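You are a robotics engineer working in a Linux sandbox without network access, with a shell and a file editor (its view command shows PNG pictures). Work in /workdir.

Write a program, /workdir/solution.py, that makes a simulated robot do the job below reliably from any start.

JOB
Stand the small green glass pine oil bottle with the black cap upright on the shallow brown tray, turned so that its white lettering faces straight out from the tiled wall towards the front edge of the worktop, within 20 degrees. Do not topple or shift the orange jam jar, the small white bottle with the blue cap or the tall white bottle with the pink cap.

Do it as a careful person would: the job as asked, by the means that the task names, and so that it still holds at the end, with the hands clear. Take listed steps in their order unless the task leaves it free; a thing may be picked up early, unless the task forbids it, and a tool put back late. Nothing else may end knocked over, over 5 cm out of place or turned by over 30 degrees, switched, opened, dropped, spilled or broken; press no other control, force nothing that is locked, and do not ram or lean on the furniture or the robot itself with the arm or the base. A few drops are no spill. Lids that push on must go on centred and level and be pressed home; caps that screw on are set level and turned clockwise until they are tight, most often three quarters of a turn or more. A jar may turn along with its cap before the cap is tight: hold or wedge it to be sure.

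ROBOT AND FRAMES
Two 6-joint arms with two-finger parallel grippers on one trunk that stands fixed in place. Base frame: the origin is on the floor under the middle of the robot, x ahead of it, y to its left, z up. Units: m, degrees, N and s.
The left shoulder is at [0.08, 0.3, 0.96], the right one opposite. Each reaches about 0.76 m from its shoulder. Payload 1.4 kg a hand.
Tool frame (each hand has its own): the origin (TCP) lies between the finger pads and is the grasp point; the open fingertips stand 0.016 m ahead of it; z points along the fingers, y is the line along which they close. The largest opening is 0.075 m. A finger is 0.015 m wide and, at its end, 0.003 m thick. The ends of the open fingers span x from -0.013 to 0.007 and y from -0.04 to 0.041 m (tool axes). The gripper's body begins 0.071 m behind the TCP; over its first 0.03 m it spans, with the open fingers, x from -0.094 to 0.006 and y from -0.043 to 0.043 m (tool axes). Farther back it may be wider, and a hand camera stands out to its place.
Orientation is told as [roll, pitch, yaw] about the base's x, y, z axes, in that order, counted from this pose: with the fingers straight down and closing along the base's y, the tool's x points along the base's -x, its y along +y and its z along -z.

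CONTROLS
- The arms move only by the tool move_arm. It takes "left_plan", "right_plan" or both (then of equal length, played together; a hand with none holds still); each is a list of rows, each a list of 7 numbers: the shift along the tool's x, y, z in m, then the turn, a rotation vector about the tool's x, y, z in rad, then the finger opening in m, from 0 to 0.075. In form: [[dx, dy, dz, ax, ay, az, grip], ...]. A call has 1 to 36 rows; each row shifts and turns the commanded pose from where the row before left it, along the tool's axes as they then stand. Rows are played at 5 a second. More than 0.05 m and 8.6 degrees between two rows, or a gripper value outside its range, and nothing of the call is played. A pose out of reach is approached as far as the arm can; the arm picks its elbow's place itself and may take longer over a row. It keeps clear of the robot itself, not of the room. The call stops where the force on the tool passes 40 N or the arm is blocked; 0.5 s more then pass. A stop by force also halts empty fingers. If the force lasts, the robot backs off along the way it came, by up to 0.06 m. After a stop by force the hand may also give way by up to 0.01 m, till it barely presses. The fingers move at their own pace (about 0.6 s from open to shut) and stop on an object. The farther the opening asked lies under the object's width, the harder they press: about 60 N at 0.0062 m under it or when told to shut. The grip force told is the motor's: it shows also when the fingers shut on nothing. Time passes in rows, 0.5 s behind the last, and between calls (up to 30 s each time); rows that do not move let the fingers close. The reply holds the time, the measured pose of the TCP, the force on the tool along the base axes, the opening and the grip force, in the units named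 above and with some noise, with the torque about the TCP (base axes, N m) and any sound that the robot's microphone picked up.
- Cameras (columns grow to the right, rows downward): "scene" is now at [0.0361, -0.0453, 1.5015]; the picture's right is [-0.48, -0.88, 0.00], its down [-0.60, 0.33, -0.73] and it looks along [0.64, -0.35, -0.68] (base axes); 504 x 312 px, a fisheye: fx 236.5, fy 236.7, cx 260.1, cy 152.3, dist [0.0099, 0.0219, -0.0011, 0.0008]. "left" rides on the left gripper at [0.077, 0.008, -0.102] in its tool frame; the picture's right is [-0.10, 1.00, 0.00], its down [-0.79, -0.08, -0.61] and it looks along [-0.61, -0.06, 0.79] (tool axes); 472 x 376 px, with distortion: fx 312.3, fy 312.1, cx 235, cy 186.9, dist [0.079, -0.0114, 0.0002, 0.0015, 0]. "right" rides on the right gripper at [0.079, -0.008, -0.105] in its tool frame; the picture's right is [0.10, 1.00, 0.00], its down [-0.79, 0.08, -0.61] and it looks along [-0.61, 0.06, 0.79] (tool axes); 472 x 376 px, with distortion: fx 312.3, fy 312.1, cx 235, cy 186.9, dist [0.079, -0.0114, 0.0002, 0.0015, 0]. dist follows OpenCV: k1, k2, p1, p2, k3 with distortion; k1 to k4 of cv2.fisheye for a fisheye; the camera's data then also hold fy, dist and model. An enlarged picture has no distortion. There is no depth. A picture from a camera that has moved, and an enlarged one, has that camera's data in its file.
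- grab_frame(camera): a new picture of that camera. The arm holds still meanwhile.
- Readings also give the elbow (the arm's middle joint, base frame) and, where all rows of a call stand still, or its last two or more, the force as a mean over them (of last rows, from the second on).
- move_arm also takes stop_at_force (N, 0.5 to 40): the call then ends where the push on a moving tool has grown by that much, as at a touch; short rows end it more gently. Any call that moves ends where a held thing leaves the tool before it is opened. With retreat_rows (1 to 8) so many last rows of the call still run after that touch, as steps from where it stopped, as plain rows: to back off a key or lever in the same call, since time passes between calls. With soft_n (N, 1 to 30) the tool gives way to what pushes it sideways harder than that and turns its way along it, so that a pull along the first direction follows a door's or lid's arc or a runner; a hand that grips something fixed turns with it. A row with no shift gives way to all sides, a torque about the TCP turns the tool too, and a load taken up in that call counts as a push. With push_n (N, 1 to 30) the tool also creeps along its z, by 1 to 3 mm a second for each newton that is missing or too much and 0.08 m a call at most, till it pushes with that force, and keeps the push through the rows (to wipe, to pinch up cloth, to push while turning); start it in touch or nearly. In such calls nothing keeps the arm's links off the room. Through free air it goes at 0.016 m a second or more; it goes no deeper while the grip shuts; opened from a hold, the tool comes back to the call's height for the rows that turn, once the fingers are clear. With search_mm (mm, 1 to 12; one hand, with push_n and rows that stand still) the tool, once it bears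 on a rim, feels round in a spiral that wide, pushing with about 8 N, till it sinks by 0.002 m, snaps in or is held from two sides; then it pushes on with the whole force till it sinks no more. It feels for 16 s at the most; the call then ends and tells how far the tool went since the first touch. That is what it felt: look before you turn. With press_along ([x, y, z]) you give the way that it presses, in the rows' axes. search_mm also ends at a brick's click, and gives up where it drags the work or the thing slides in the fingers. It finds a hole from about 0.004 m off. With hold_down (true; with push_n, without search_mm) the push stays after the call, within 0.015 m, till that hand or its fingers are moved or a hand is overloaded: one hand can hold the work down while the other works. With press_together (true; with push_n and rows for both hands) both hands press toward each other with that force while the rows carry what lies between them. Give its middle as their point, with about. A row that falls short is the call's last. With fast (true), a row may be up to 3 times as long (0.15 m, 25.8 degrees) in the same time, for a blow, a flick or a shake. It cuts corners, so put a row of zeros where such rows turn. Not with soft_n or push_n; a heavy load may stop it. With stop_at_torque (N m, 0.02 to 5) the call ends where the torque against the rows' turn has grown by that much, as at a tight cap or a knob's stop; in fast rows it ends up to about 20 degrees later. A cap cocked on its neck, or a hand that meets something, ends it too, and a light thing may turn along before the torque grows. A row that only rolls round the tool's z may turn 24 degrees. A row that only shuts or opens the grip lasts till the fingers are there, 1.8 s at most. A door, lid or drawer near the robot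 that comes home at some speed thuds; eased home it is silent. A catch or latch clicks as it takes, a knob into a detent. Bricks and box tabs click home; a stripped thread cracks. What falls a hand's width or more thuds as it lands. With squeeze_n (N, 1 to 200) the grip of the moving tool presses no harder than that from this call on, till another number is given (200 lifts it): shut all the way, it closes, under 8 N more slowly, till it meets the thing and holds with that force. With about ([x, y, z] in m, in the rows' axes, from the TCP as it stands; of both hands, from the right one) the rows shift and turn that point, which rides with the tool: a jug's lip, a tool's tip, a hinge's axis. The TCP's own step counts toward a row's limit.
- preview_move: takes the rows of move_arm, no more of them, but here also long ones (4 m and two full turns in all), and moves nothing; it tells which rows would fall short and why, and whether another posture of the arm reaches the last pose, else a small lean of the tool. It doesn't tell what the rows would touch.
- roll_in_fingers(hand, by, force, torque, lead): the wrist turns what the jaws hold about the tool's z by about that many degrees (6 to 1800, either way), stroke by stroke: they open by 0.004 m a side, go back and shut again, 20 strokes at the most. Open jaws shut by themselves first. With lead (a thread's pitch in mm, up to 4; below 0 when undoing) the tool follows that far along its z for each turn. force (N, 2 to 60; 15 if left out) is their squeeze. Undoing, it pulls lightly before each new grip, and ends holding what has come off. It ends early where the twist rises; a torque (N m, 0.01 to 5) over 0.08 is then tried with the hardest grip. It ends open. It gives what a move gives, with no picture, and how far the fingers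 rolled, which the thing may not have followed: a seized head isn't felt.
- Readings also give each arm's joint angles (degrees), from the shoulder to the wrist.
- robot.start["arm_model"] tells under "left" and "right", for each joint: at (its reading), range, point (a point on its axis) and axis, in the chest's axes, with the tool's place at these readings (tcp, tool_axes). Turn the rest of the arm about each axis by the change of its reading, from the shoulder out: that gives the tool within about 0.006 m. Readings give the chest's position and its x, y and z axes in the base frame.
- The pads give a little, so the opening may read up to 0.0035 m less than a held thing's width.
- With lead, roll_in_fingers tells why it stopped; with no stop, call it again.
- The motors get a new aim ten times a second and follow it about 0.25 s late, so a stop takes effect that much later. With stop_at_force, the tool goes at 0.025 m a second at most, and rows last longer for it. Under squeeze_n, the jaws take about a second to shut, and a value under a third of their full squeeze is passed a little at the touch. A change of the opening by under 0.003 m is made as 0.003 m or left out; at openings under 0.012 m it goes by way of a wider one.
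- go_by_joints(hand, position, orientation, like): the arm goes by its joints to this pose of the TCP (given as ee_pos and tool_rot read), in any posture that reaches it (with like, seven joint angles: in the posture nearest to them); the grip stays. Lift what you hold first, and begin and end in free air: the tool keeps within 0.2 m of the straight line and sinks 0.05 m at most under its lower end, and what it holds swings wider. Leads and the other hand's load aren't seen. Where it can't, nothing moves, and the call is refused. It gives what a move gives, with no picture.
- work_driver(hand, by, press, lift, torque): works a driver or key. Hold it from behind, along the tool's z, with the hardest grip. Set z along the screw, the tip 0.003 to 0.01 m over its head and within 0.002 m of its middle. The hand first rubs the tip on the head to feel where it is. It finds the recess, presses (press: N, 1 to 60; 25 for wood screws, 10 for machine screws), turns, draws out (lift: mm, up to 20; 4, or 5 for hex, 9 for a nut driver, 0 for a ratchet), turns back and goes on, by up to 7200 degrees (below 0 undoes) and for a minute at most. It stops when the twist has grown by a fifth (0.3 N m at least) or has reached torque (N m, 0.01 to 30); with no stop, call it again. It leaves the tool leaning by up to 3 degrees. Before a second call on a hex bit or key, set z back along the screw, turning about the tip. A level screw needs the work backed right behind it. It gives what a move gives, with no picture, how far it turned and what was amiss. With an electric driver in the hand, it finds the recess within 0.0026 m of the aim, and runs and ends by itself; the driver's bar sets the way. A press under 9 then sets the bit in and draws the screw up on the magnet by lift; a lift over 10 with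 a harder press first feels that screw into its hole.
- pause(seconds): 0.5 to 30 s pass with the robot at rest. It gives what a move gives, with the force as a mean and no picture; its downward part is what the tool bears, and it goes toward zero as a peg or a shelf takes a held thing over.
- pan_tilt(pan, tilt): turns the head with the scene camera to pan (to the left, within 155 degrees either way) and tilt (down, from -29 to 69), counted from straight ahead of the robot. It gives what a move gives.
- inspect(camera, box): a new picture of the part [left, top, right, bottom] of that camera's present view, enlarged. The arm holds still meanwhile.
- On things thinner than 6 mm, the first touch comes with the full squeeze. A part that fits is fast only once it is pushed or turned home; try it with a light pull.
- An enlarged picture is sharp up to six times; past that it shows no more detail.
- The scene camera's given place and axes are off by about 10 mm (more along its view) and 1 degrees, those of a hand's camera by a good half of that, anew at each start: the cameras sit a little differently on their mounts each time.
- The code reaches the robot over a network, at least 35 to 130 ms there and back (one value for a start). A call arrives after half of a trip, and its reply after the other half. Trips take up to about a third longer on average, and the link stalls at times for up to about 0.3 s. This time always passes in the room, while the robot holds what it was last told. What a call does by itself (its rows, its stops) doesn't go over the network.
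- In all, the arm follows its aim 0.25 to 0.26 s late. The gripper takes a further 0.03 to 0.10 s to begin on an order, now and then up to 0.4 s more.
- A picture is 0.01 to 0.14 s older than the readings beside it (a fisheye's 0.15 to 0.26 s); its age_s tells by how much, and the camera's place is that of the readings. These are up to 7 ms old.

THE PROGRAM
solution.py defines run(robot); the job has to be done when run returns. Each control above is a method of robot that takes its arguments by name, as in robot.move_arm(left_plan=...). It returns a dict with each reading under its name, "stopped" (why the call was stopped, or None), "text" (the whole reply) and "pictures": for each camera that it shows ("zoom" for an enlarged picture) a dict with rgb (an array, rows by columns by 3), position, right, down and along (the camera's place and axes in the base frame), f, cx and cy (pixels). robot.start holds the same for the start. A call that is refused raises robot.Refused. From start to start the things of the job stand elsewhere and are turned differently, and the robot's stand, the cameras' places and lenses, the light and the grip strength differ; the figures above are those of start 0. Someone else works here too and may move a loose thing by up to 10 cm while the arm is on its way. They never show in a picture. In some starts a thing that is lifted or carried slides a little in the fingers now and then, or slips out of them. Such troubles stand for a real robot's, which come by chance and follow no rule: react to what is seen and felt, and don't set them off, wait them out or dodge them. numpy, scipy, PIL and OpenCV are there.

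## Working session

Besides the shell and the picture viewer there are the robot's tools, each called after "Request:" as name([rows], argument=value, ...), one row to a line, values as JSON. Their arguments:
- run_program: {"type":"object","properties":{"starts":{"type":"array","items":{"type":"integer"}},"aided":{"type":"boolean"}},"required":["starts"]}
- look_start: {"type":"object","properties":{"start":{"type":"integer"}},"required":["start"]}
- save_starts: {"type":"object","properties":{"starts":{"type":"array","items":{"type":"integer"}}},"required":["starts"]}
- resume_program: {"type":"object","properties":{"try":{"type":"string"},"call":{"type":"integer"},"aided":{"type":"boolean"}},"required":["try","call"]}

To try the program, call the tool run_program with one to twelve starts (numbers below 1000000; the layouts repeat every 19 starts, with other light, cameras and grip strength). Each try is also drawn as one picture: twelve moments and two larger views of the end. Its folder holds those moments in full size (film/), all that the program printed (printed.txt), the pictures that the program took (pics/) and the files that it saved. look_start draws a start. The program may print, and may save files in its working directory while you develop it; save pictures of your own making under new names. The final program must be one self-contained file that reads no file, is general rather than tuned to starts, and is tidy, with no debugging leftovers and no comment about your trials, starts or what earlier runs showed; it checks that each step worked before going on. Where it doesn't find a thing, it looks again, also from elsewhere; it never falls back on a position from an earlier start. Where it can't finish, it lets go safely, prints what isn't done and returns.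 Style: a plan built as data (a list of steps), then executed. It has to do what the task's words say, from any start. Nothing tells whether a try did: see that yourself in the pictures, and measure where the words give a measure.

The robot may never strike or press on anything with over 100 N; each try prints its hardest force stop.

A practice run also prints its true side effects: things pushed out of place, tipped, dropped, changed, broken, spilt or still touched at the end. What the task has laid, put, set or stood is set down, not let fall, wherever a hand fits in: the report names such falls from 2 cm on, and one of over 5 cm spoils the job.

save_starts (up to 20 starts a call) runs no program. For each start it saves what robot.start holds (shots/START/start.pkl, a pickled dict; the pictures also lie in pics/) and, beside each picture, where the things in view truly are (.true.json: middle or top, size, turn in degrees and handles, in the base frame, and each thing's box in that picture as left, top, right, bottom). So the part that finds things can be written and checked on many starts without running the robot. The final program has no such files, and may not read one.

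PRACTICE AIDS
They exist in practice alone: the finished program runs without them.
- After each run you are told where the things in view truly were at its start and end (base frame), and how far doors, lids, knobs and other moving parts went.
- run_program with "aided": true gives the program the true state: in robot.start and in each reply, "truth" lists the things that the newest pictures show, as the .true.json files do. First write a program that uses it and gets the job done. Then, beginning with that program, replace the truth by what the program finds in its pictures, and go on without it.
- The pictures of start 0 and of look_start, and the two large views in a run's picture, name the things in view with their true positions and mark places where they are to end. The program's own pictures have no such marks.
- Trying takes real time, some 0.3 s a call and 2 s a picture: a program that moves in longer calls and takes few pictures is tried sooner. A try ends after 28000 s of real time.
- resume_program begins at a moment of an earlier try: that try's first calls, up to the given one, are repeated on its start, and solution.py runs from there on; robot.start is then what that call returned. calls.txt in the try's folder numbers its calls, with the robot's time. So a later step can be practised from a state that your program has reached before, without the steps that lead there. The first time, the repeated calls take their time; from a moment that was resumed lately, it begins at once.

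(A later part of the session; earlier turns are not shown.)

```bash
cd /workdir && sed -n 150,260p solution.py; for s in 1 11; do echo == $s; cut -c1-230 runs/008_start$s/log.txt; done
```

```text
        if t['name']==n: return t
class X:
    def __init__(s,robot):
        s.robot=robot; s.c=pose(robot.start); s.g=0.075; s.log=[]; s.f=open('log.txt','w')
    def note(s,tag,r):
        p,R=s.c; m,M=pose(r); t=truth(r)
        s.log.append((tag,p,R,r))
        print(file=s.f,*(tag,p.round(3),'err',((m-p)*1000).round(1),np.degrees(Rot.from_matrix(M@R.T).as_rotvec()).round(1),'F',r['left_force'],'w',r['left_width'],r['left_gripper_force'],r['stopped'] or '',t and (t['centre'],t['yaw'],t['tilt'],((t['centre']-m)*1000).round().tolist()), r['clock']),flush=True)
        return r
    def pause(s,t=1): return s.note('pa',s.robot.pause(seconds=t))
    def go(s,p,R,g=None,step=0.025,**k):
        p=np.array(p); p0,Ra=s.c; g=s.g if g is None else g
        w=Rot.from_matrix(Ra.T@R).as_rotvec()
        n=int(max(1,np.ceil(np.linalg.norm(p-p0)/step),np.ceil(np.linalg.norm(w)/0.1)))
        n=min(34,int(n*1.5)+2); u=np.linspace(0,1,n+1); u=u*u*(3-2*u)
        rows=[]
        for i in range(n):
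            Ri=Ra@Rot.from_rotvec(w*u[i]).as_matrix(); d=u[i+1]-u[i]
            rows.append([*(Ri.T@(p-p0)*d),*(w*d),g])
        rows+=[[0,0,0,0,0,0,g]]*2
        r=s.robot.move_arm(left_plan=[[float(x) for x in a] for a in rows],**k)
        s.c=(p,R);s.g=g
        return s.note('go',r)
def run(robot):
    x=X(robot); go=x.go; pics=[]
    robot.pan_tilt(pan=5,tilt=42)
    r=robot.grab_frame(camera='scene'); sc=r['pictures']['scene']; pics.append(('scene',r))
    def zoom(tag,P,h):
        u,v=proj(sc,P); pics.append((tag,robot.inspect(camera='scene',box=[int(u-h),int(v-h),int(u+h),int(v+h)])))
    def hand(tag,box=(0,0,472,376)):
        r=robot.inspect(camera='left',box=list(box)); pics.append((tag,r)); return r
    def settle(p,R):
        for _ in range(3):
            m,M=pose(x.log[-1][3]); e=np.array(p)-m; w=Rot.from_matrix(R@M.T)
            if np.linalg.norm(e)<0.003: break
            go(x.c[0]+e,w.as_matrix()@x.c[1])
    def look(tag,B):
        v=View(hand(tag)['pictures']['zoom']); D=np.linalg.norm(B-v.eye)
        s,g,_=guess_bottle(v,[UP],D*np.geomspace(.7,1.4,13))
        p,R,q=fit_outline(v,BOTTLE,g,np.eye(3),(.05,.05,.05,.1,.1,.001),reaches=(10,8,6,4,4,3,3))
        return p+0.04*R[:,2]
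    zoom('all',(0.6,0.0,0.92),125); zoom('wide',(0.62,0.03,0.92),75); zoom('bottle',truth(r)['centre'],26); zoom('tray',truth(r,'finds tray')['centre'],45)
    B=np.array(truth(r)['centre'])
    go((0.38,0.25,1.12),tool(0,35))
    go((0.45,0.15,1.12),tool(-30,30)); hand('high')
    go((0.45,0.15,1.14),tool(0,60)); hand('wall')
    R=tool(5,55); h=np.array([np.cos(np.radians(5)),np.sin(np.radians(5)),0])
    go(B-0.2*h+[0,0,0.04],R); zoom('bottle2',B,26); B=look('far',B)
    go(B-0.1*h+[0,0,0.02],R); B=look('mid',B)
    go(B-0.045*h+[0,0,0.005],R); B=look('near',B); hand('nearz',(110,0,360,250))
    go(B+0.005*h,R,step=0.01); settle(B+0.005*h,R); look('at',B)
    go(*x.c,0.0,squeeze_n=8); hand('shut')
    go(*x.c,0.0,squeeze_n=200); hand('shut2',(90,0,380,290))
    z=x.log[-1][3]['left_ee_pos'][2]
    go(B+[0,0,0.03],R,step=0.01); hand('up',(90,0,380,290))
    for i,(p,hd) in enumerate([((0.60,0.11),-22),((0.555,0.08),-40),((0.54,0.045),-45),((0.52,-0.005),-45)]):
        go((*p,z+0.035),tool(hd,55)); settle((*p,z+0.027),tool(hd,55)); hand(f'c{i}')
        if i==1: zoom('tray2',(0.53,0.0,0.92),45)
    go((0.45,0.1,1.12),tool(0,62)); hand('profile',(90,0,380,290))
    pickle.dump(x.log,open('log.pkl','wb'));pickle.dump(pics,open('pics.pkl','wb'))
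== 1
go [0.38 0.25 1.12] err [-0.3  1.9 -4.4] [ 0.2  1.3 -0.2] F [-0.1, 0.7, -2.0] w 0.075 0.1  ([0.68, 0.15, 0.959], -40.0, 0, [300.0, -102.0, -157.0]) 4.9
go [0.45 0.15 1.12] err [0.5 3.  3.5] [ 0.1 -0.4  0.5] F [0.2, 0.0, 0.3] w 0.075 0.1  ([0.68, 0.15, 0.959], -40.0, 0, [230.0, -3.0, -164.0]) 8.0
go [0.45 0.15 1.14] err [ 0.7  1.1 -2.8] [ 0.5  0.8 -0.2] F [4.0, -0.6, 2.2] w 0.075 0.1  ([0.68, 0.15, 0.959], -40.0, 0, [229.0, -1.0, -178.0]) 11.8
go [0.481 0.133 0.999] err [-0.2  1.5  6.1] [-0.2 -0.2 -0.5] F [0.3, 0.0, 2.0] w 0.075 0.1  ([0.68, 0.15, 0.959], -40.0, 0, [199.0, 16.0, -46.0]) 15.1
go [0.589 0.134 0.968] err [-2.3 -0.9  3.3] [-0.3 -0.5  0.1] F [-5.1, 0.8, -0.8] w 0.075 0.1  ([0.68, 0.15, 0.959], -40.0, 0, [93.0, 17.0, -13.0]) 18.0
go [0.648 0.147 0.956] err [-0.7 -0.8  5.6] [-0.3 -0.7  0.2] F [-6.9, 1.9, -1.0] w 0.075 0.0  ([0.68, 0.15, 0.959], -40.0, 0, [33.0, 4.0, -2.0]) 20.3
go [0.703 0.154 0.95 ] err [-1.  -1.5  6.1] [-0.3 -0.7  0.2] F [-8.9, 1.5, -2.1] w 0.075 0.1  ([0.68, 0.15, 0.959], -40.0, 0, [-22.0, -3.0, 3.0]) 23.6
go [0.704 0.155 0.944] err [-0.7 -1.6 10.4] [-0.5 -1.3  0.1] F [-4.6, 0.4, 0.5] w 0.075 0.0  ([0.68, 0.15, 0.959], -40.0, 0, [-23.0, -4.0, 4.0]) 25.2
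go [0.704 0.156 0.94 ] err [-0.8 -1.6  8.3] [-0.4 -0.8 -0. ] F [-2.0, 0.3, 1.4] w 0.075 0.0  ([0.68, 0.15, 0.959], -40.0, 0, [-23.0, -4.0, 11.0]) 26.7
go [0.704 0.156 0.94 ] err [-2.1 -0.7 -0.2] [-0.1  0.1 -0.3] F [-6.4, 1.4, -0.7] w 0.0339 5.3  ([0.682, 0.149, 0.959], -40.0, 1, [-19.0, -6.0, 19.0]) 31.2
go [0.704 0.156 0.94 ] err [-2.2 -0.8 -0.2] [-0.2  0.1 -0.3] F [-6.3, 1.7, 0.5] w 0.0331 57.6  ([0.682, 0.149, 0.959], -40.0, 1, [-19.0, -6.0, 19.0]) 32.9
go [0.698 0.154 0.98 ] err [-1.3  0.6 -7.2] [ 0.3  1.  -0.2] F [3.1, -0.8, 0.7] w 0.0 40.7 stopped in row 11 (left hand): the held thing left the tool; the commanded pose is now the measured one ([0.622, 0.156, 0.932], -83.0, 90, 
go [0.6   0.11  0.975] err [  1.    3.5 -10.3] [0.6 1.6 0.4] F [6.1, -1.3, 0.3] w 0.0 39.7  ([0.622, 0.157, 0.932], -85.0, 90, [21.0, 44.0, -32.0]) 38.5
go [0.599 0.106 0.977] err [ -0.5   3.  -10.1] [0.6 1.8 0.2] F [5.6, -1.1, 0.4] w 0.0 40.2  ([0.622, 0.157, 0.932], -85.0, 90, [23.0, 48.0, -35.0]) 40.0
go [0.555 0.08  0.975] err [ 3.8  2.  -6.3] [0.2 0.8 0.6] F [5.0, -1.6, 0.9] w 0.0 40.6  ([0.622, 0.157, 0.932], -85.0, 90, [63.0, 75.0, -36.0]) 42.7
go [0.551 0.078 0.973] err [ 1.4  2.1 -8.9] [0.4 1.9 0.5] F [4.4, -1.1, 0.7] w 0.0 40.0  ([0.622, 0.157, 0.932], -85.0, 90, [69.0, 77.0, -32.0]) 44.3
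go [0.554 0.078 0.976] err [-0.7  2.1 -8.9] [0.4 2.  0.3] F [2.5, -1.3, -1.6] w 0.0 40.0  ([0.622, 0.157, 0.932], -85.0, 90, [69.0, 77.0, -35.0]) 45.8
go [0.54  0.045 0.975] err [-2.   3.8 -0.1] [0.  0.4 0.4] F [-5.1, 2.4, -0.2] w 0.0 40.1  ([0.622, 0.157, 0.932], -85.0, 90, [84.0, 108.0, -42.0]) 47.9
go [0.542 0.041 0.967] err [-1.7  4.2  4.7] [0.1 0.2 0.1] F [-0.7, 1.3, 1.6] w 0.0 40.5  ([0.622, 0.157, 0.932], -85.0, 90, [82.0, 112.0, -39.0]) 49.5
go [0.542 0.041 0.962] err [-1.2  3.1  4.5] [-0.   0.  -0.1] F [0.6, 0.3, 1.5] w 0.0 40.6  ([0.622, 0.157, 0.932], -85.0, 90, [82.0, 113.0, -34.0]) 51.0
go [ 0.52  -0.005  0.975] err [-2.1  3.1 -3.3] [-0.1  0.2 -0.4] F [-1.0, 1.2, -1.0] w 0.0 40.1  ([0.622, 0.157, 0.932], -85.0, 90, [104.0, 159.0, -39.0]) 53.3
go [ 0.522 -0.008  0.97 ] err [-1.9  4.1  3.4] [ 0.   0.4 -0.6] F [-5.1, 3.1, -0.4] w 0.0 39.9  ([0.622, 0.157, 0.932], -85.0, 90, [102.0, 161.0, -41.0]) 54.8
go [ 0.522 -0.009  0.963] err [-0.8  3.   7.3] [-0.1  0.3 -0.4] F [0.1, 0.8, 2.1] w 0.0 40.2  ([0.622, 0.157, 0.932], -85.0, 90, [101.0, 163.0, -38.0]) 56.4
go [ 0.521 -0.008  0.959] err [-1.3  2.3  5.6] [-0.2  0.4 -0.2] F [1.3, 0.6, 1.5] w 0.0 40.6  ([0.622, 0.157, 0.932], -85.0, 90, [103.0, 163.0, -33.0]) 58.0
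go [0.45 0.1  1.12] err [ 2.3  1.4 -9.9] [ 0.9  1.4 -0.6] F [0.4, 0.9, -2.2] w 0.0 39.8  ([0.622, 0.157, 0.932], -85.0, 90, [170.0, 56.0, -178.0]) 62.0
== 11
go [0.38 0.25 1.12] err [ 0.2  1.3 -5.3] [ 0.2  1.4 -0.1] F [1.0, 0.6, -1.2] w 0.0749 0.0  ([0.68, 0.15, 0.959], -40.0, 0, [300.0, -101.0, -156.0]) 5.2
go [0.45 0.15 1.12] err [-1.2  2.9  5.7] [-0.  -0.8  0.7] F [3.4, 0.2, 4.3] w 0.0749 0.0  ([0.68, 0.15, 0.959], -40.0, 0, [231.0, -3.0, -167.0]) 8.4
go [0.45 0.15 1.14] err [ 1.1  1.6 -2.4] [ 0.5  0.5 -0.3] F [3.1, -1.3, 2.4] w 0.0749 0.0  ([0.68, 0.15, 0.959], -40.0, 0, [229.0, -2.0, -179.0]) 12.3
go [0.481 0.133 0.999] err [0.4 1.1 4.7] [-0.2 -0.4 -0.2] F [0.4, -0.2, 1.6] w 0.0749 0.1  ([0.68, 0.15, 0.959], -40.0, 0, [199.0, 16.0, -45.0]) 15.6
go [0.604 0.153 0.922] err [-3.5  0.5 -0.4] [0.1 0.4 0.3] F [-4.8, 0.7, 0.0] w 0.0749 0.2  ([0.68, 0.15, 0.959], -40.0, 0, [80.0, -3.0, 38.0]) 19.1
go [0.66  0.146 0.922] err [-0.7 -1.2  4.1] [-0.3 -0.4  0.2] F [-6.0, 1.9, -0.5] w 0.0749 0.1  ([0.68, 0.15, 0.959], -40.0, 0, [21.0, 5.0, 33.0]) 21.7
go [0.749 0.153 0.93 ] err [-30.9  -2.4 -24.6] [0.6 2.6 0.2] F [5.2, -1.9, -3.0] w 0.0749 0.0  ([0.68, 0.15, 0.959], -40.0, 0, [-38.0, -1.0, 54.0]) 24.9
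go [0.78  0.155 0.955] err [-47.9  -8.6  14.7] [-1.3 -3.2  0.4] F [-2.3, 0.8, 2.8] w 0.0749 0.0 stopped in row 3 (left hand): the arm was blocked; the commanded pose is now the measured one ([0.68, 0.15, 0.959], -40.0, 0, [-52.0, 
go [0.797 0.162 0.915] err [-72.6 -11.7   6.6] [-1.3 -3.2  0.5] F [3.1, -0.6, -3.8] w 0.0749 0.0  ([0.68, 0.15, 0.959], -40.0, 0, [-44.0, 0.0, 37.0]) 27.5
go [0.822 0.165 0.923] err [-92.2 -15.8   9.3] [-1.9 -5.3  0.6] F [0.0, -1.0, -2.1] w 0.0749 0.0  ([0.68, 0.15, 0.959], -40.0, 0, [-49.0, 1.0, 26.0]) 28.6
go [0.822 0.165 0.923] err [-91.7 -15.6  18.4] [-2.2 -6.   0.5] F [1.4, -1.0, -0.4] w 0.0348 8.1  ([0.673, 0.151, 0.96], -41.0, 6, [-57.0, 2.0, 18.0]) 33.2
go [0.822 0.165 0.923] err [-92.4 -15.2   9.3] [-2.  -5.2  0.6] F [4.7, -2.3, -2.9] w 0.0343 56.5  ([0.657, 0.156, 0.96], -42.0, 7, [-72.0, 7.0, 27.0]) 34.9
go [0.744 0.153 0.96 ] err [-66.6   0.5 166.5] [ -8.7 -28.6   3.1] F [1.1, 5.4, 20.5] w 0.0343 56.6  ([0.556, 0.182, 0.969], -38.0, 12, [-121.0, 29.0, -158.0]) 39.0
go [0.6   0.11  0.968] err [-11.1   1.8 185.8] [-18.2 -37.3  11.7] F [-4.5, 1.1, 2.2] w 0.0341 56.6 stopped in row 10 (left hand): the force on the tool passed its limit at 40 N (the readings are from after the stop); the commande
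go [0.611 0.108 0.774] err [ 77.9 -34.8 252.4] [-20.3 -41.4  13.7] F [4.8, -1.9, 0.5] w 0.0341 57.1  ([0.669, 0.067, 1.063], -67.0, 4, [-20.0, -6.0, 37.0]) 44.4
go [0.522 0.145 0.707] err [152.7 -78.7 227.1] [-21.8 -44.1  13.8] F [-14.8, 6.0, -3.3] w 0.0341 56.4  ([0.643, 0.069, 0.959], -67.0, 2, [-32.0, 3.0, 25.0]) 47.2
go [0.447 0.189 0.733] err [ 189.6 -112.8  214.5] [-26.9 -55.1  13.9] F [8.0, -1.7, 5.3] w 0.0341 56.0  ([0.607, 0.078, 0.979], -69.0, 12, [-30.0, 2.0, 32.0]) 49.8
go [0.555 0.08  0.968] err [-34.5  -3.2 166.4] [-20.2 -42.   13.7] F [3.2, -1.0, -0.1] w 0.0341 55.7  ([0.475, 0.085, 1.163], -81.0, 45, [-45.0, 8.0, 29.0]) 55.0
go [0.59  0.083 0.793] err [ 56.9 -29.9 217.5] [-19.3 -40.2  15.1] F [13.7, -4.8, 0.4] w 0.0341 55.9 stopped in row 14 (left hand): the arm was blocked; the commanded pose is now the measured one ([0.631, 0.051, 1.106], -85.0, 5, 
go [0.498 0.11  0.742] err [120.7 -75.  199.7] [-21.3 -43.8  14.9] F [-10.8, 4.7, -2.6] w 0.0341 56.4  ([0.591, 0.039, 0.97], -85.0, 3, [-28.0, 4.0, 28.0]) 61.5
go [0.434 0.155 0.76 ] err [ 153.9 -111.5  181.2] [-25.9 -52.5  15. ] F [6.5, -3.7, 5.9] w 0.0341 56.3  ([0.56, 0.047, 0.972], -87.0, 9, [-28.0, 4.0, 31.0]) 64.0
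go [0.54  0.045 0.968] err [-42.9  -4.4 163.2] [-20.3 -42.8  15. ] F [3.1, -1.4, -1.0] w 0.0341 56.1  ([0.452, 0.05, 1.159], -84.0, 46, [-45.0, 9.0, 28.0]) 68.8
go [0.583 0.049 0.796] err [ 49.  -27.1 259.5] [-21.9 -45.7  16.4] F [-4.1, 1.4, -2.6] w 0.0341 56.3  ([0.614, 0.019, 1.132], -90.0, 7, [-18.0, -3.0, 76.0]) 72.0
go [0.491 0.072 0.7  ] err [154.9 -85.4 235.5] [-22.3 -46.5  15.9] F [-1.2, 0.6, 0.1] w 0.0341 56.0  ([0.614, -0.006, 0.96], -91.0, 2, [-32.0, 7.0, 24.0]) 75.2
go [0.385 0.13  0.724] err [ 225.6 -140.8  245.5] [-32.8 -68.7  13. ] F [1.1, -0.7, -0.3] w 0.0341 56.0 stopped in row 11 (left hand): the arm was blocked (hand on something outside); the commanded pose is now the measured one ([0
go [ 0.52  -0.005  0.968] err [-93.9  11.4 230.4] [-30.7 -65.2  12.8] F [2.5, -2.4, -1.1] w 0.0341 55.9  ([0.376, 0.025, 1.219], -96.0, 70, [-50.0, 19.0, 21.0]) 83.8
go [ 0.614 -0.016  0.729] err [-15.4  -2.3 442. ] [-36.7 -80.8  16.3] F [0.7, -1.4, -2.6] w 0.0341 56.4 stopped in row 15 (left hand): the arm was blocked; the commanded pose is now the measured one ([0.56, -0.016, 1.265], -89.0, 
go [ 0.535 -0.003  0.518] err [ 61.  -16.  633.7] [-41.9 -93.1  20. ] F [7.1, -4.7, 2.9] w 0.0341 56.5 stopped in row 3 (left hand): the arm was blocked; the commanded pose is now the measured one ([0.542, -0.005, 1.291], -89.0, 2
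go [0.459 0.011 0.326] err [135.  -29.4 810.3] [ -46.1 -102.6   23.7] F [-0.8, 0.5, -1.4] w 0.0341 56.1 stopped in row 3 (left hand): the arm was blocked; the commanded pose is now the measured one ([0.546, -0.008, 1.246], -88.0, 
go [0.45 0.1  1.12] err [ -80.7  -71.5 -124. ] [ -8.5 -34.4 -24.6] F [-3.5, 3.5, 0.6] w 0.0341 56.4 stopped in row 15 (left hand): the arm was blocked; the commanded pose is now the measured one ([0.3, 0.08, 0.956], -77.0, 30, [-6
```

```bash
cd /workdir && for s in 5 14 17 18; do echo == $s; cut -c1-200 runs/008_start$s/log.txt | sed -n '4,14p'; done; cat runs/008_start1/calls.txt | head -40
```

```text
== 5
go [0.481 0.133 0.999] err [-0.7  0.4  5.1] [ 0.1 -0.3 -0.3] F [-1.6, 0.3, 1.2] w 0.0749 0.0  ([0.68, 0.15, 0.959], -40.0, 0, [200.0, 17.0, -45.0]) 14.9
go [0.578 0.144 0.992] err [-2.3 -0.6  3.9] [-0.3 -0.7  0.3] F [-6.1, 2.5, -1.2] w 0.0749 0.0  ([0.68, 0.15, 0.959], -40.0, 0, [104.0, 6.0, -37.0]) 17.6
go [0.64  0.15  0.971] err [-0.2 -0.8  6.5] [-0.3 -0.8  0.4] F [-6.7, 1.1, -0.9] w 0.0749 0.1  ([0.68, 0.15, 0.959], -40.0, 0, [40.0, 1.0, -19.0]) 19.8
go [0.693 0.154 0.961] err [-0.5 -1.4  6.9] [-0.3 -0.9  0.3] F [-8.0, 2.7, -1.4] w 0.0749 0.0  ([0.68, 0.15, 0.959], -40.0, 0, [-12.0, -2.0, -9.0]) 23.2
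go [0.693 0.155 0.955] err [ 0.4 -2.3  9.5] [-0.5 -1.2  0.2] F [-1.5, 0.6, 0.8] w 0.0749 0.0  ([0.68, 0.15, 0.959], -40.0, 0, [-14.0, -3.0, -5.0]) 24.8
go [0.693 0.155 0.955] err [ 0.1 -1.5  5.8] [-0.3 -0.4  0. ] F [-4.4, 2.4, -0.6] w 0.0343 6.7  ([0.679, 0.155, 0.959], -37.0, 1, [-14.0, 1.0, -1.0]) 29.1
go [0.693 0.155 0.955] err [ 0.3 -1.4  6. ] [-0.3 -0.5  0. ] F [-2.9, 0.2, 0.6] w 0.0335 51.0  ([0.679, 0.155, 0.959], -37.0, 1, [-15.0, 1.0, -2.0]) 30.7
go [0.688 0.153 0.991] err [ -2.6   0.8 -11.6] [ 0.3  1.6 -0.4] F [-3.3, 1.3, -3.3] w 0.0335 50.7  ([0.67, 0.157, 0.977], -37.0, 2, [-15.0, 3.0, -3.0]) 33.3
go [0.6   0.11  0.996] err [ -0.8   3.6 -17.1] [1.  2.6 0.8] F [5.6, -1.9, -1.3] w 0.0335 50.6  ([0.588, 0.124, 0.977], -62.0, 3, [-11.0, 10.0, -1.0]) 36.1
go [0.601 0.106 1.005] err [ -1.7   4.4 -18.4] [1.1 2.9 0.7] F [3.6, -0.8, -1.5] w 0.0335 50.7  ([0.588, 0.122, 0.984], -63.0, 0, [-11.0, 11.0, -2.0]) 37.7
go [0.555 0.08  0.996] err [  0.7   2.7 -13.1] [0.6 1.8 0.8] F [5.3, -1.8, -0.6] w 0.0335 50.4  ([0.548, 0.097, 0.982], -80.0, 2, [-8.0, 14.0, -0.0]) 40.3
== 14
go [0.481 0.133 0.999] err [-0.2  0.1  4.9] [-0.2 -0.5 -0.4] F [-0.2, 0.9, 1.6] w 0.075 0.1  ([0.68, 0.15, 0.959], -40.0, 0, [199.0, 17.0, -45.0]) 15.2
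go [0.585 0.133 1.002] err [-1.5 -1.4  4.5] [-0.3 -0.9  0.1] F [-5.3, 2.7, -1.2] w 0.075 0.0  ([0.68, 0.15, 0.959], -40.0, 0, [97.0, 18.0, -48.0]) 18.2
go [0.641 0.145 0.983] err [ 0.3 -1.3  5.3] [-0.2 -1.   0.2] F [-6.1, 2.2, -1.5] w 0.075 0.0  ([0.68, 0.15, 0.959], -40.0, 0, [39.0, 6.0, -29.0]) 20.5
go [0.69  0.152 0.975] err [-0.8 -2.2  7.3] [-0.2 -1.1  0.2] F [-8.7, 2.5, -2.7] w 0.075 0.1  ([0.68, 0.15, 0.959], -40.0, 0, [-9.0, 0.0, -24.0]) 23.5
go [0.691 0.154 0.968] err [ 0.1 -2.5  8.2] [-0.3 -0.9  0.2] F [-1.0, 0.6, 0.8] w 0.075 0.1  ([0.68, 0.15, 0.959], -40.0, 0, [-11.0, -2.0, -17.0]) 25.1
go [0.691 0.154 0.968] err [-0.4 -1.4 -4.4] [ 0.   0.2 -0.1] F [-2.8, 1.0, -0.7] w 0.0348 9.5  ([0.679, 0.155, 0.959], -38.0, 0, [-11.0, 2.0, -5.0]) 29.6
go [0.691 0.154 0.968] err [-2.4 -0.8 -4.7] [ 0.1  0.8 -0.2] F [3.4, -1.6, 0.2] w 0.0342 48.2  ([0.676, 0.156, 0.959], -38.0, 1, [-12.0, 3.0, -4.0]) 31.3
go [0.685 0.151 1.005] err [-3.1  0.8 -7.1] [ 0.3  1.7 -0.3] F [4.4, -0.3, 1.4] w 0.0342 48.1  ([0.667, 0.159, 0.991], -38.0, 1, [-15.0, 7.0, -7.0]) 34.0
go [0.6   0.11  0.998] err [ -1.7   3.4 -13.9] [0.6 2.2 0.7] F [7.0, -1.7, 1.3] w 0.0335 44.6  ([0.587, 0.125, 0.98], -63.0, 1, [-11.0, 12.0, -5.0]) 36.8
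go [0.602 0.107 1.004] err [ -2.5   3.3 -17. ] [0.9 3.  0.7] F [4.7, -1.5, -1.4] w 0.0335 44.7  ([0.588, 0.122, 0.982], -63.0, 3, [-11.0, 12.0, -5.0]) 38.4
go [0.602 0.107 1.007] err [ -2.4   1.5 -17.3] [0.9 2.7 0.4] F [4.8, -2.0, -0.8] w 0.0335 44.4  ([0.589, 0.12, 0.985], -64.0, 4, [-11.0, 12.0, -5.0]) 39.9
== 17
go [0.481 0.133 0.999] err [-1.2  0.7  4.8] [-0.2 -0.1 -0.1] F [0.0, 0.8, 0.8] w 0.075 0.0  ([0.68, 0.15, 0.959], -40.0, 0, [200.0, 17.0, -45.0]) 15.9
go [0.595 0.134 0.979] err [-1.3 -0.6  4.7] [-0.3 -0.6  0.1] F [-5.2, 2.1, -1.5] w 0.075 0.0  ([0.68, 0.15, 0.959], -40.0, 0, [87.0, 16.0, -25.0]) 18.9
go [0.647 0.144 0.963] err [-0.8 -0.9  5.3] [-0.3 -0.7  0.2] F [-6.1, 3.2, -1.1] w 0.075 0.0  ([0.68, 0.15, 0.959], -40.0, 0, [34.0, 7.0, -10.0]) 21.3
go [0.708 0.15  0.953] err [-0.1 -2.9  7.7] [-0.4 -0.9  0.2] F [-8.7, 1.4, -2.2] w 0.075 0.1  ([0.68, 0.15, 0.959], -40.0, 0, [-28.0, 3.0, -2.0]) 25.0
go [0.708 0.153 0.945] err [-0.4 -2.6  6.6] [-0.4 -0.8 -0.1] F [-4.4, 0.2, -0.2] w 0.075 0.0  ([0.685, 0.15, 0.959], -40.0, 0, [-23.0, -1.0, 7.0]) 26.6
go [0.708 0.153 0.945] err [-0.4 -1.8 -3. ] [-0.1 -0.1 -0.2] F [-2.4, 0.4, 0.8] w 0.0342 6.4  ([0.692, 0.151, 0.959], -39.0, 0, [-16.0, -1.0, 17.0]) 31.2
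go [0.708 0.153 0.945] err [-0.4 -1.7 -3. ] [-0.1 -0.1 -0.2] F [-0.8, -1.1, -1.4] w 0.0333 54.2  ([0.692, 0.151, 0.959], -39.0, 0, [-16.0, -1.0, 17.0]) 32.9
go [0.703 0.15  0.983] err [ -3.3   1.7 -12. ] [ 0.4  1.9 -0.4] F [0.4, -0.8, -1.2] w 0.0333 54.4  ([0.683, 0.153, 0.986], -39.0, 1, [-17.0, 1.0, 15.0]) 35.6
go [0.6   0.11  0.977] err [ -3.7   4.4 -15.6] [0.7 2.3 0.7] F [4.6, -1.6, -0.4] w 0.0333 53.6  ([0.582, 0.124, 0.978], -63.0, 3, [-14.0, 10.0, 16.0]) 38.5
go [0.604 0.106 0.985] err [ -3.2   4.8 -18. ] [1.  2.9 0.4] F [4.8, -1.7, -1.6] w 0.0333 53.2  ([0.585, 0.121, 0.983], -64.0, 1, [-16.0, 11.0, 16.0]) 40.2
go [0.555 0.08  0.977] err [  0.2   3.5 -12.5] [0.7 1.5 0.7] F [4.8, -1.6, -0.9] w 0.0328 50.6  ([0.541, 0.1, 0.982], -81.0, 5, [-14.0, 16.0, 17.0]) 42.9
== 18
go [0.481 0.133 0.999] err [-0.7  0.3  5.4] [-0.2 -0.2 -0.5] F [0.1, 0.2, 1.9] w 0.0749 0.1  ([0.68, 0.15, 0.959], -40.0, 0, [200.0, 17.0, -45.0]) 15.5
go [0.599 0.135 0.984] err [-0.8 -1.9  4.5] [-0.4 -0.6 -0.1] F [-2.5, -0.2, -0.4] w 0.0749 0.1  ([0.68, 0.15, 0.959], -40.0, 0, [82.0, 17.0, -30.0]) 18.5
go [0.659 0.143 0.965] err [-0.4 -2.2  5.7] [-0.3 -0.8  0.1] F [-6.6, 2.5, -1.3] w 0.0749 0.1  ([0.68, 0.15, 0.959], -40.0, 0, [21.0, 9.0, -12.0]) 20.8
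go [0.709 0.147 0.957] err [ 0.5 -2.8 12.1] [-0.4 -1.4  0.1] F [-6.1, 1.5, -0.2] w 0.0749 0.0  ([0.68, 0.15, 0.959], -40.0, 0, [-29.0, 6.0, -10.0]) 24.2
go [0.709 0.149 0.945] err [ 2.1 -1.9 14. ] [-0.6 -1.8  0.1] F [-4.4, 1.1, 1.3] w 0.0749 0.1  ([0.68, 0.15, 0.959], -40.0, 0, [-31.0, 3.0, 0.0]) 25.8
go [0.709 0.149 0.945] err [ 0.8 -1.7 -3. ] [ 0.  -0.  -0.1] F [6.8, -2.6, 0.8] w 0.0347 9.9  ([0.697, 0.148, 0.959], -40.0, 1, [-12.0, 0.0, 17.0]) 30.1
go [0.709 0.149 0.945] err [-0.3 -1.2 -3.1] [ 0.1  0.3 -0.1] F [-1.0, -0.1, 0.4] w 0.0343 51.3  ([0.696, 0.149, 0.959], -40.0, 1, [-12.0, 1.0, 17.0]) 31.8
go [0.704 0.146 0.987] err [ -3.6   2.2 -27.4] [ 0.8  2.5 -0.3] F [1.7, -0.3, -2.0] w 0.0343 51.8  ([0.688, 0.151, 0.976], -40.0, 2, [-12.0, 3.0, 16.0]) 33.9
go [0.6   0.11  0.977] err [ -3.4   5.9 -29. ] [1.  2.9 0.5] F [5.8, -1.5, -0.5] w 0.0343 51.8  ([0.588, 0.124, 0.966], -66.0, 2, [-9.0, 8.0, 18.0]) 36.7
go [0.603 0.104 0.998] err [ -4.6   4.1 -32.7] [1.  3.3 0.2] F [2.8, -0.9, -1.9] w 0.0343 52.2  ([0.589, 0.117, 0.982], -67.0, 1, [-10.0, 9.0, 17.0]) 38.3
go [0.605 0.106 1.001] err [ -4.7   2.8 -34.1] [1.  3.4 0. ] F [0.5, -0.4, -3.9] w 0.0343 51.6  ([0.59, 0.117, 0.984], -67.0, 1, [-10.0, 8.0, 17.0]) 39.9
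1 1.2 s pan_tilt
2 1.2 s grab_frame
3 1.3 s inspect
4 1.4 s inspect
5 1.4 s inspect
6 1.5 s inspect
7 4.9 s move_arm
8 8.0 s move_arm
9 8.1 s inspect
10 11.8 s move_arm
11 11.9 s inspect
12 15.1 s move_arm
13 15.1 s inspect
14 15.2 s inspect
15 18.0 s move_arm
16 18.1 s inspect
17 20.3 s move_arm
18 20.3 s inspect
19 20.4 s inspect
20 23.6 s move_arm
21 25.2 s move_arm
22 26.7 s move_arm
23 26.8 s inspect
24 31.2 s move_arm
25 31.3 s inspect
26 32.9 s move_arm
27 32.9 s inspect
28 35.7 s move_arm
29 35.7 s inspect
30 38.5 s move_arm
31 40.0 s move_arm
32 40.1 s inspect
33 42.7 s move_arm
34 44.3 s move_arm
35 45.8 s move_arm
36 45.9 s inspect
37 45.9 s inspect
38 47.9 s move_arm
39 49.5 s move_arm
40 51.0 s move_arm
```

```bash
cd /workdir && cat show.py t2.py && python show.py far,near,at,shut2 runs/008_start1 runs/008_start14 runs/008_start17
```

```text
import sys,pickle,numpy as np,cv2
rows=[]
tags=sys.argv[1].split(',')
for d in sys.argv[2:]:
    P=pickle.load(open(f'runs/{d}/pics.pkl','rb')); t=[]
    for tag,r in P:
        if tag in tags:
            c,p=list(r['pictures'].items())[0]; im=p['rgb']
            if p['down'][2]>0: im=im[::-1,::-1]
            t.append(cv2.resize(im,(int(im.shape[1]*330/im.shape[0]),330),interpolation=cv2.INTER_AREA))
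    rows.append(np.hstack(t))
w=max(r.shape[1] for r in rows)
cv2.imwrite('my/z.png',np.vstack([np.pad(r,((0,0),(0,w-r.shape[1]),(0,0))) for r in rows])[:,:,::-1])
import pickle,numpy as np,cv2,time,sys
from vis import *
def undist(p):
    if 'dist' not in p: return p
    K=np.array([[p['f'],0,p['cx']],[0,p['fy'],p['cy']],[0,0,1]])
    q=dict(p); q['rgb']=cv2.undistort(p['rgb'],K,np.array(p['dist'])); return q
def draw(p,v,dbg,flip,size=250):
    pix,n,o,s=dbg; lo,hi=pix.min(0),pix.max(0); c=(lo+hi)/2; h=(hi-lo).max()*0.58; k=size/2/h
    M=np.array([[k,0,size/2-k*c[0]],[0,k,size/2-k*c[1]]]); im=cv2.warpAffine(p['rgb'],M,(size,size),flags=cv2.INTER_CUBIC)
    im=np.clip(255*(im/255.)**0.7,0,255).astype(np.uint8)
    for a,w in zip(pix,s):
        q=M@np.r_[a,1]; cv2.circle(im,(int(q[0]*16),int(q[1]*16)),14,(255,0,255) if w>.5 else (0,255,255),-1,cv2.LINE_AA,4)
    return np.ascontiguousarray(im[::-1,::-1] if flip else im)
def truth(r): return np.array(([t for t in r['truth'] if t['name']=='pine oil bottle']+[dict(centre=(.5,0,.93))])[0]['centre'])
if __name__=='__main__':
  rows=[]
  for d in ['007_start11','007_start12','007_start3','007_start9']:
    t=[]
    for tag,r in pickle.load(open(f'runs/{d}/pics.pkl','rb')):
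        if tag not in('wide','bottle','far','mid','near','at','over'): continue
        c,p=list(r['pictures'].items())[0]; p=undist(p); t0=time.time(); v=View(p)
        sl=(.05,.05,.05,.1,.1,.001) if c=='left' else (.1,.1,.1,.01,.01,.001)
        res=[]
        D=np.linalg.norm(truth(r)-v.eye); gs,g,ax=guess_bottle(v,[UP],D*np.geomspace(.7,1.4,13))
        dbg=[]; res.append((*fit_outline(v,BOTTLE,g,np.eye(3),sl,dbg=dbg,reaches=(10,8,6,4,4,3,3)),dbg[0],g))
        res.sort(key=lambda x:-x[2]); pl,R,q,dbg,g=res[0]
        print(d,tag,np.degrees(R[:2,2]).round(1),round(q,2),'init',((g-pl)*1000).round(),round(gs,2),'err',((pl+0.045*R[:,2]-truth(r))*1000).round(),round(time.time()-t0,2))
        t.append(draw(p,v,dbg,c=='left'))
    rows.append(np.hstack(t))
  cv2.imwrite('my/z.png',np.vstack(rows)[:,:,::-1])Traceback (most recent call last):
  File "/workdir/show.py", line 5, in <module>
    P=pickle.load(open(f'runs/{d}/pics.pkl','rb')); t=[]
                  ~~~~^^^^^^^^^^^^^^^^^^^^^^^^^^^
FileNotFoundError: [Errno 2] No such file or directory: 'runs/runs/008_start1/pics.pkl'
```

```bash
cd /workdir && python show.py far,near,at,shut2 008_start1 008_start14 008_start17
```

```text
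(no output)
```

View /workdir/my/z.png

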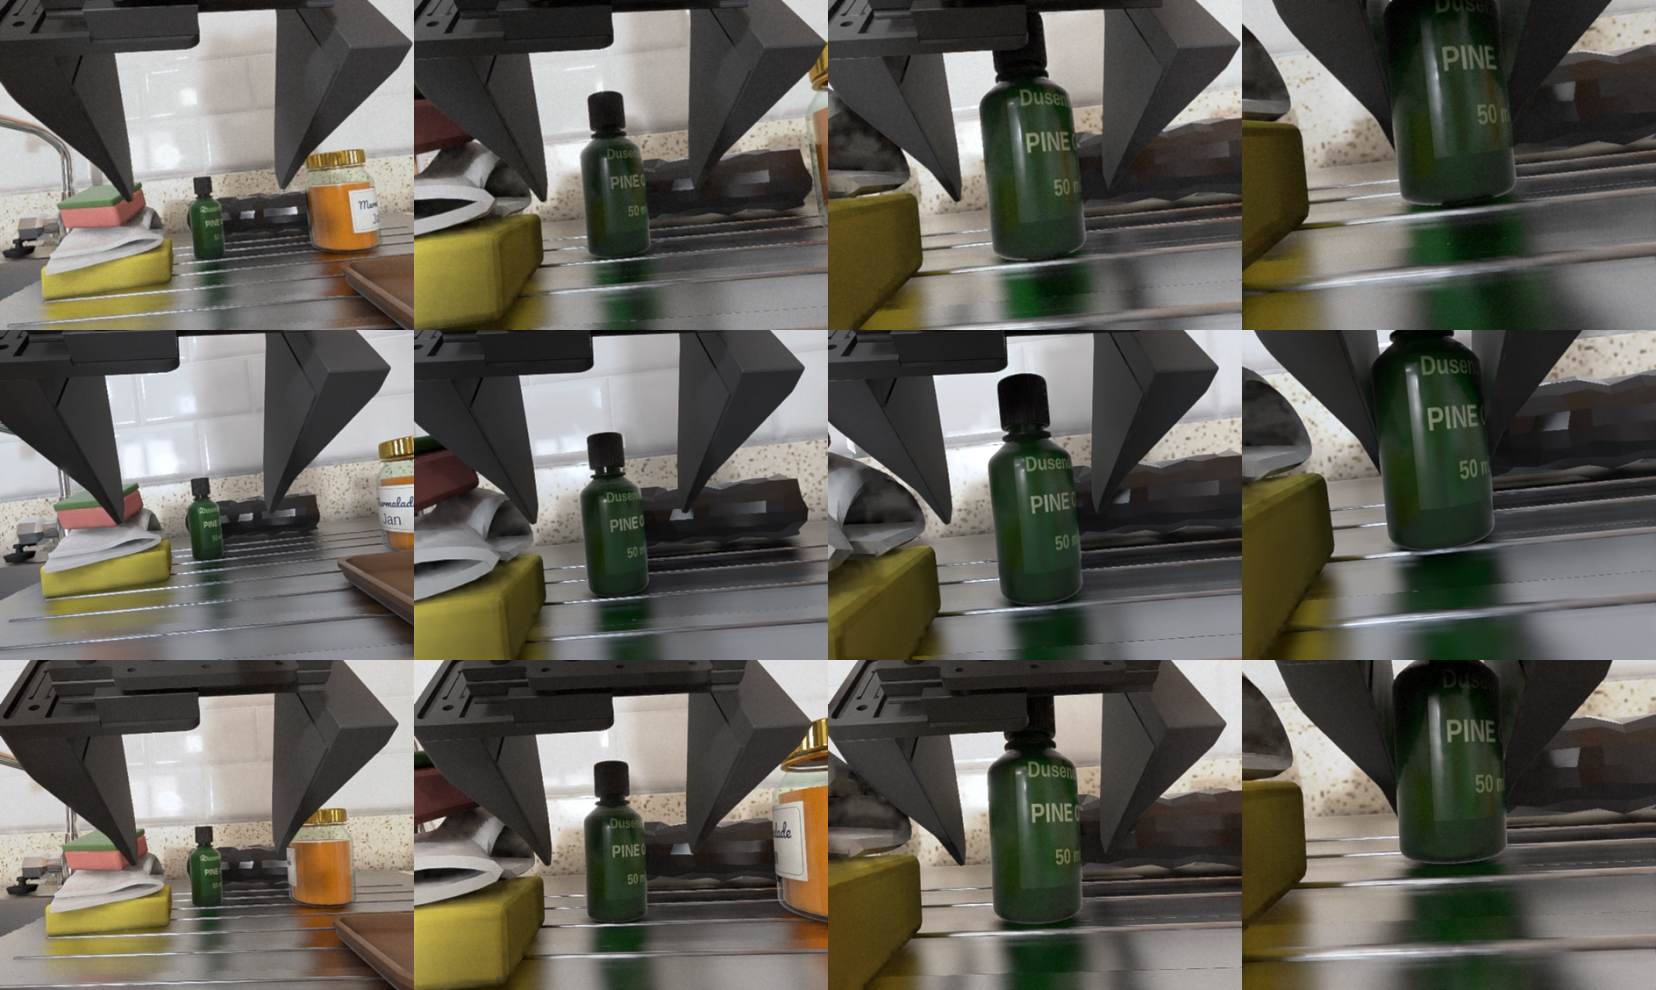

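```bash
cd /workdir && python - <<'E'
import pickle,numpy as np,cv2,json
P=pickle.load(open('runs/008_start14/pics.pkl','rb'))
print(json.dumps(P[0][1]['truth'])[:1800])
t=[]
for d,tag in (('14','nearz'),('5','nearz'),('14','profile'),('17','bottle')):
    r=dict(pickle.load(open(f'runs/008_start{d}/pics.pkl','rb')))[tag]; p=r['pictures']['zoom']; im=p['rgb']
    if p['down'][2]>0: im=im[::-1,::-1]
    print(im.shape,p['f'])
    h,w=im.shape[:2]; im=im[:,int(w*.2):int(w*.8)]
    im=cv2.resize(im,(int(im.shape[1]*760/h),760),interpolation=cv2.INTER_CUBIC)
    t.append(np.clip(255*(im/255.)**0.6,0,255).astype(np.uint8))
cv2.imwrite('my/z.png',np.hstack(t)[:,:,::-1])
E
```

```text
[{"name": "pine oil bottle", "centre": [0.68, 0.15, 0.959], "size": [0.037, 0.037, 0.09], "yaw": -40.0, "tilt": 0, "foot_top_z": [0.914, 1.004]}, {"name": "finds tray", "centre": [0.52, -0.04, 0.921], "size": [0.17, 0.1, 0.014], "yaw": -90.0, "tilt": 0, "foot_top_z": [0.914, 0.928]}, {"name": "ink remover bottle", "centre": [0.54, -0.1, 0.968], "size": [0.04, 0.028, 0.1], "yaw": -90.0, "tilt": 0, "foot_top_z": [0.918, 1.018]}, {"name": "preserve jar", "centre": [0.625, -0.062, 0.966], "size": [0.072, 0.072, 0.105], "yaw": -169.0, "tilt": 0, "foot_top_z": [0.914, 1.019]}, {"name": "silk wash bottle", "centre": [0.559, -0.225, 1.005], "size": [0.066, 0.046, 0.19], "yaw": 151.0, "tilt": 0, "foot_top_z": [0.91, 1.1]}, {"name": "scouring sponge", "centre": [0.628, 0.249, 0.987], "corners": [[0.663, 0.271, 0.983], [0.614, 0.289, 0.993], [0.592, 0.227, 0.992], [0.641, 0.21, 0.982]], "top_z": 1.008}, {"name": "sponge", "centre": [0.625, 0.24, 0.928], "corners": [[0.666, 0.192, 0.929], [0.651, 0.298, 0.929], [0.584, 0.288, 0.927], [0.599, 0.182, 0.927]], "top_z": 0.941}, {"name": "dish cloth", "centre": [0.641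, 0.249, 0.953], "corners": [[0.684, 0.202, 0.947], [0.679, 0.3, 0.94], [0.569, 0.276, 0.941], [0.609, 0.188, 0.951]], "top_z": 0.981, "own_corners": [[0.64, 0.297, 0.946], [0.634, 0.291, 0.947], [0.569, 0.276, 0.941], [0.585, 0.281, 0.95]], "lies_open": 0.38}, {"name": "lid", "centre": [0.68, 0.15, 0.997], "size": [0.022, 0.022, 0.02], "yaw": -40.0, "tilt": 0, "foot_top_z": [0.987, 1.007]}]
(376, 472, 3) 479.1
(376, 472, 3) 479.1
(376, 472, 3) 412.8
(504, 504, 3) 1880.1
```

View /workdir/my/z.png

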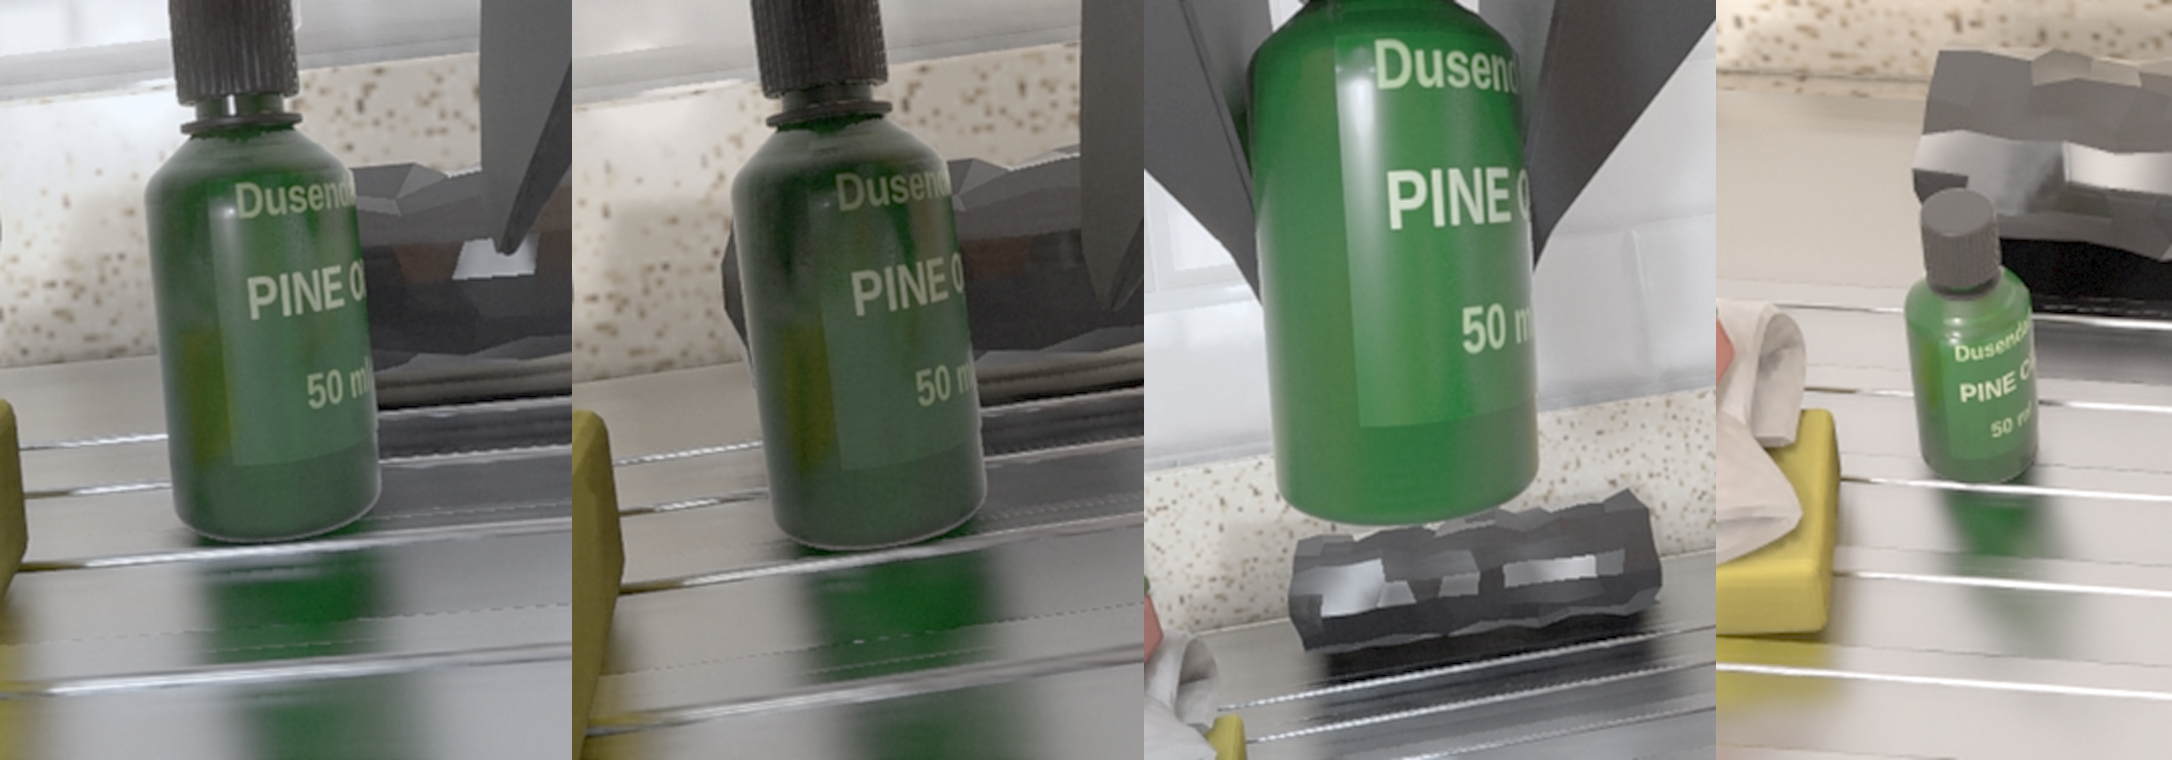

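```bash
cd /workdir && ls runs/008_start14 runs/008_start14/pics | head -40; ls shots/3 shots/3/pics; cat shots/3/pics/*left.true.json | head -c 900; nproc; free -g | head -2; python -c "import cv2,scipy,numpy;print(cv2.__version__,scipy.__version__,numpy.__version__)"
```

```text
runs/008_start14:
calls.txt
film
film.png
log.pkl
log.txt
pics
pics.pkl
printed.txt
solution.py

runs/008_start14/pics:
000_left.json
000_left.png
000_right.json
000_right.png
000_scene.json
000_scene.png
002_scene.json
002_scene.png
003_zoom.json
003_zoom.png
004_zoom.json
004_zoom.png
005_zoom.json
005_zoom.png
006_zoom.json
006_zoom.png
010_zoom.json
010_zoom.png
012_zoom.json
012_zoom.png
015_zoom.json
015_zoom.png
016_zoom.json
016_zoom.png
018_zoom.json
018_zoom.png
021_zoom.json
021_zoom.png
shots/3:
pics
start.pkl

shots/3/pics:
000_left.json
000_left.png
000_left.true.json
000_right.json
000_right.png
000_right.true.json
000_scene.json
000_scene.png
000_scene.true.json
{"time_s": 0.0, "things": [{"name": "pine oil bottle", "centre": [0.68, 0.15, 0.959], "size": [0.037, 0.037, 0.09], "yaw": -40.0, "tilt": 0, "foot_top_z": [0.914, 1.004], "box": [152, 346, 180, 365]}, {"name": "finds tray", "centre": [0.52, -0.04, 0.921], "size": [0.17, 0.1, 0.014], "yaw": -90.0, "tilt": 0, "foot_top_z": [0.914, 0.928], "box": [-7, 276, 10, 292]}, {"name": "ink remover bottle", "centre": [0.54, -0.1, 0.968], "size": [0.04, 0.028, 0.1], "yaw": -90.0, "tilt": 0, "foot_top_z": [0.918, 1.018]}, {"name": "preserve jar", "centre": [0.682, -0.048, 0.966], "size": [0.072, 0.072, 0.105], "yaw": 117.0, "tilt": 0, "foot_top_z": [0.914, 1.019], "box": [0, 368, 23, 382]}, {"name": "silk wash bottle", "centre": [0.571, -0.24, 1.005], "size": [0.066, 0.046, 0.19], "yaw": 38.0, "tilt": 0, "foot_top_z": [0.91, 1.1]}, {"name":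 "scouring sponge", "centre": [0.628, 0.249, 0.987], "corners":2
               total        used        free      shared  buff/cache   available
Mem:               3           0           3           0           0           3
4.12.0 1.16.1 2.3.5
```

```bash
cd /workdir && python - <<'E'
import pickle,numpy as np,cv2,json
t=[]
for s in (0,5,16):
    st=pickle.load(open(f'shots/{s}/start.pkl','rb'))
    t.append(st['pictures']['left']['rgb'][::-1,::-1])
t.append(st['pictures']['right']['rgb'][::-1,::-1])
u=[]
for d in ('1','11','14','18'):
    r=dict(pickle.load(open(f'runs/008_start{d}/pics.pkl','rb')))['wall']; u.append(r['pictures']['zoom']['rgb'][::-1,::-1])
cv2.imwrite('my/z.png',np.vstack([np.hstack(t),np.hstack(u)])[:,:,::-1])
E
```

```text
(no output)
```

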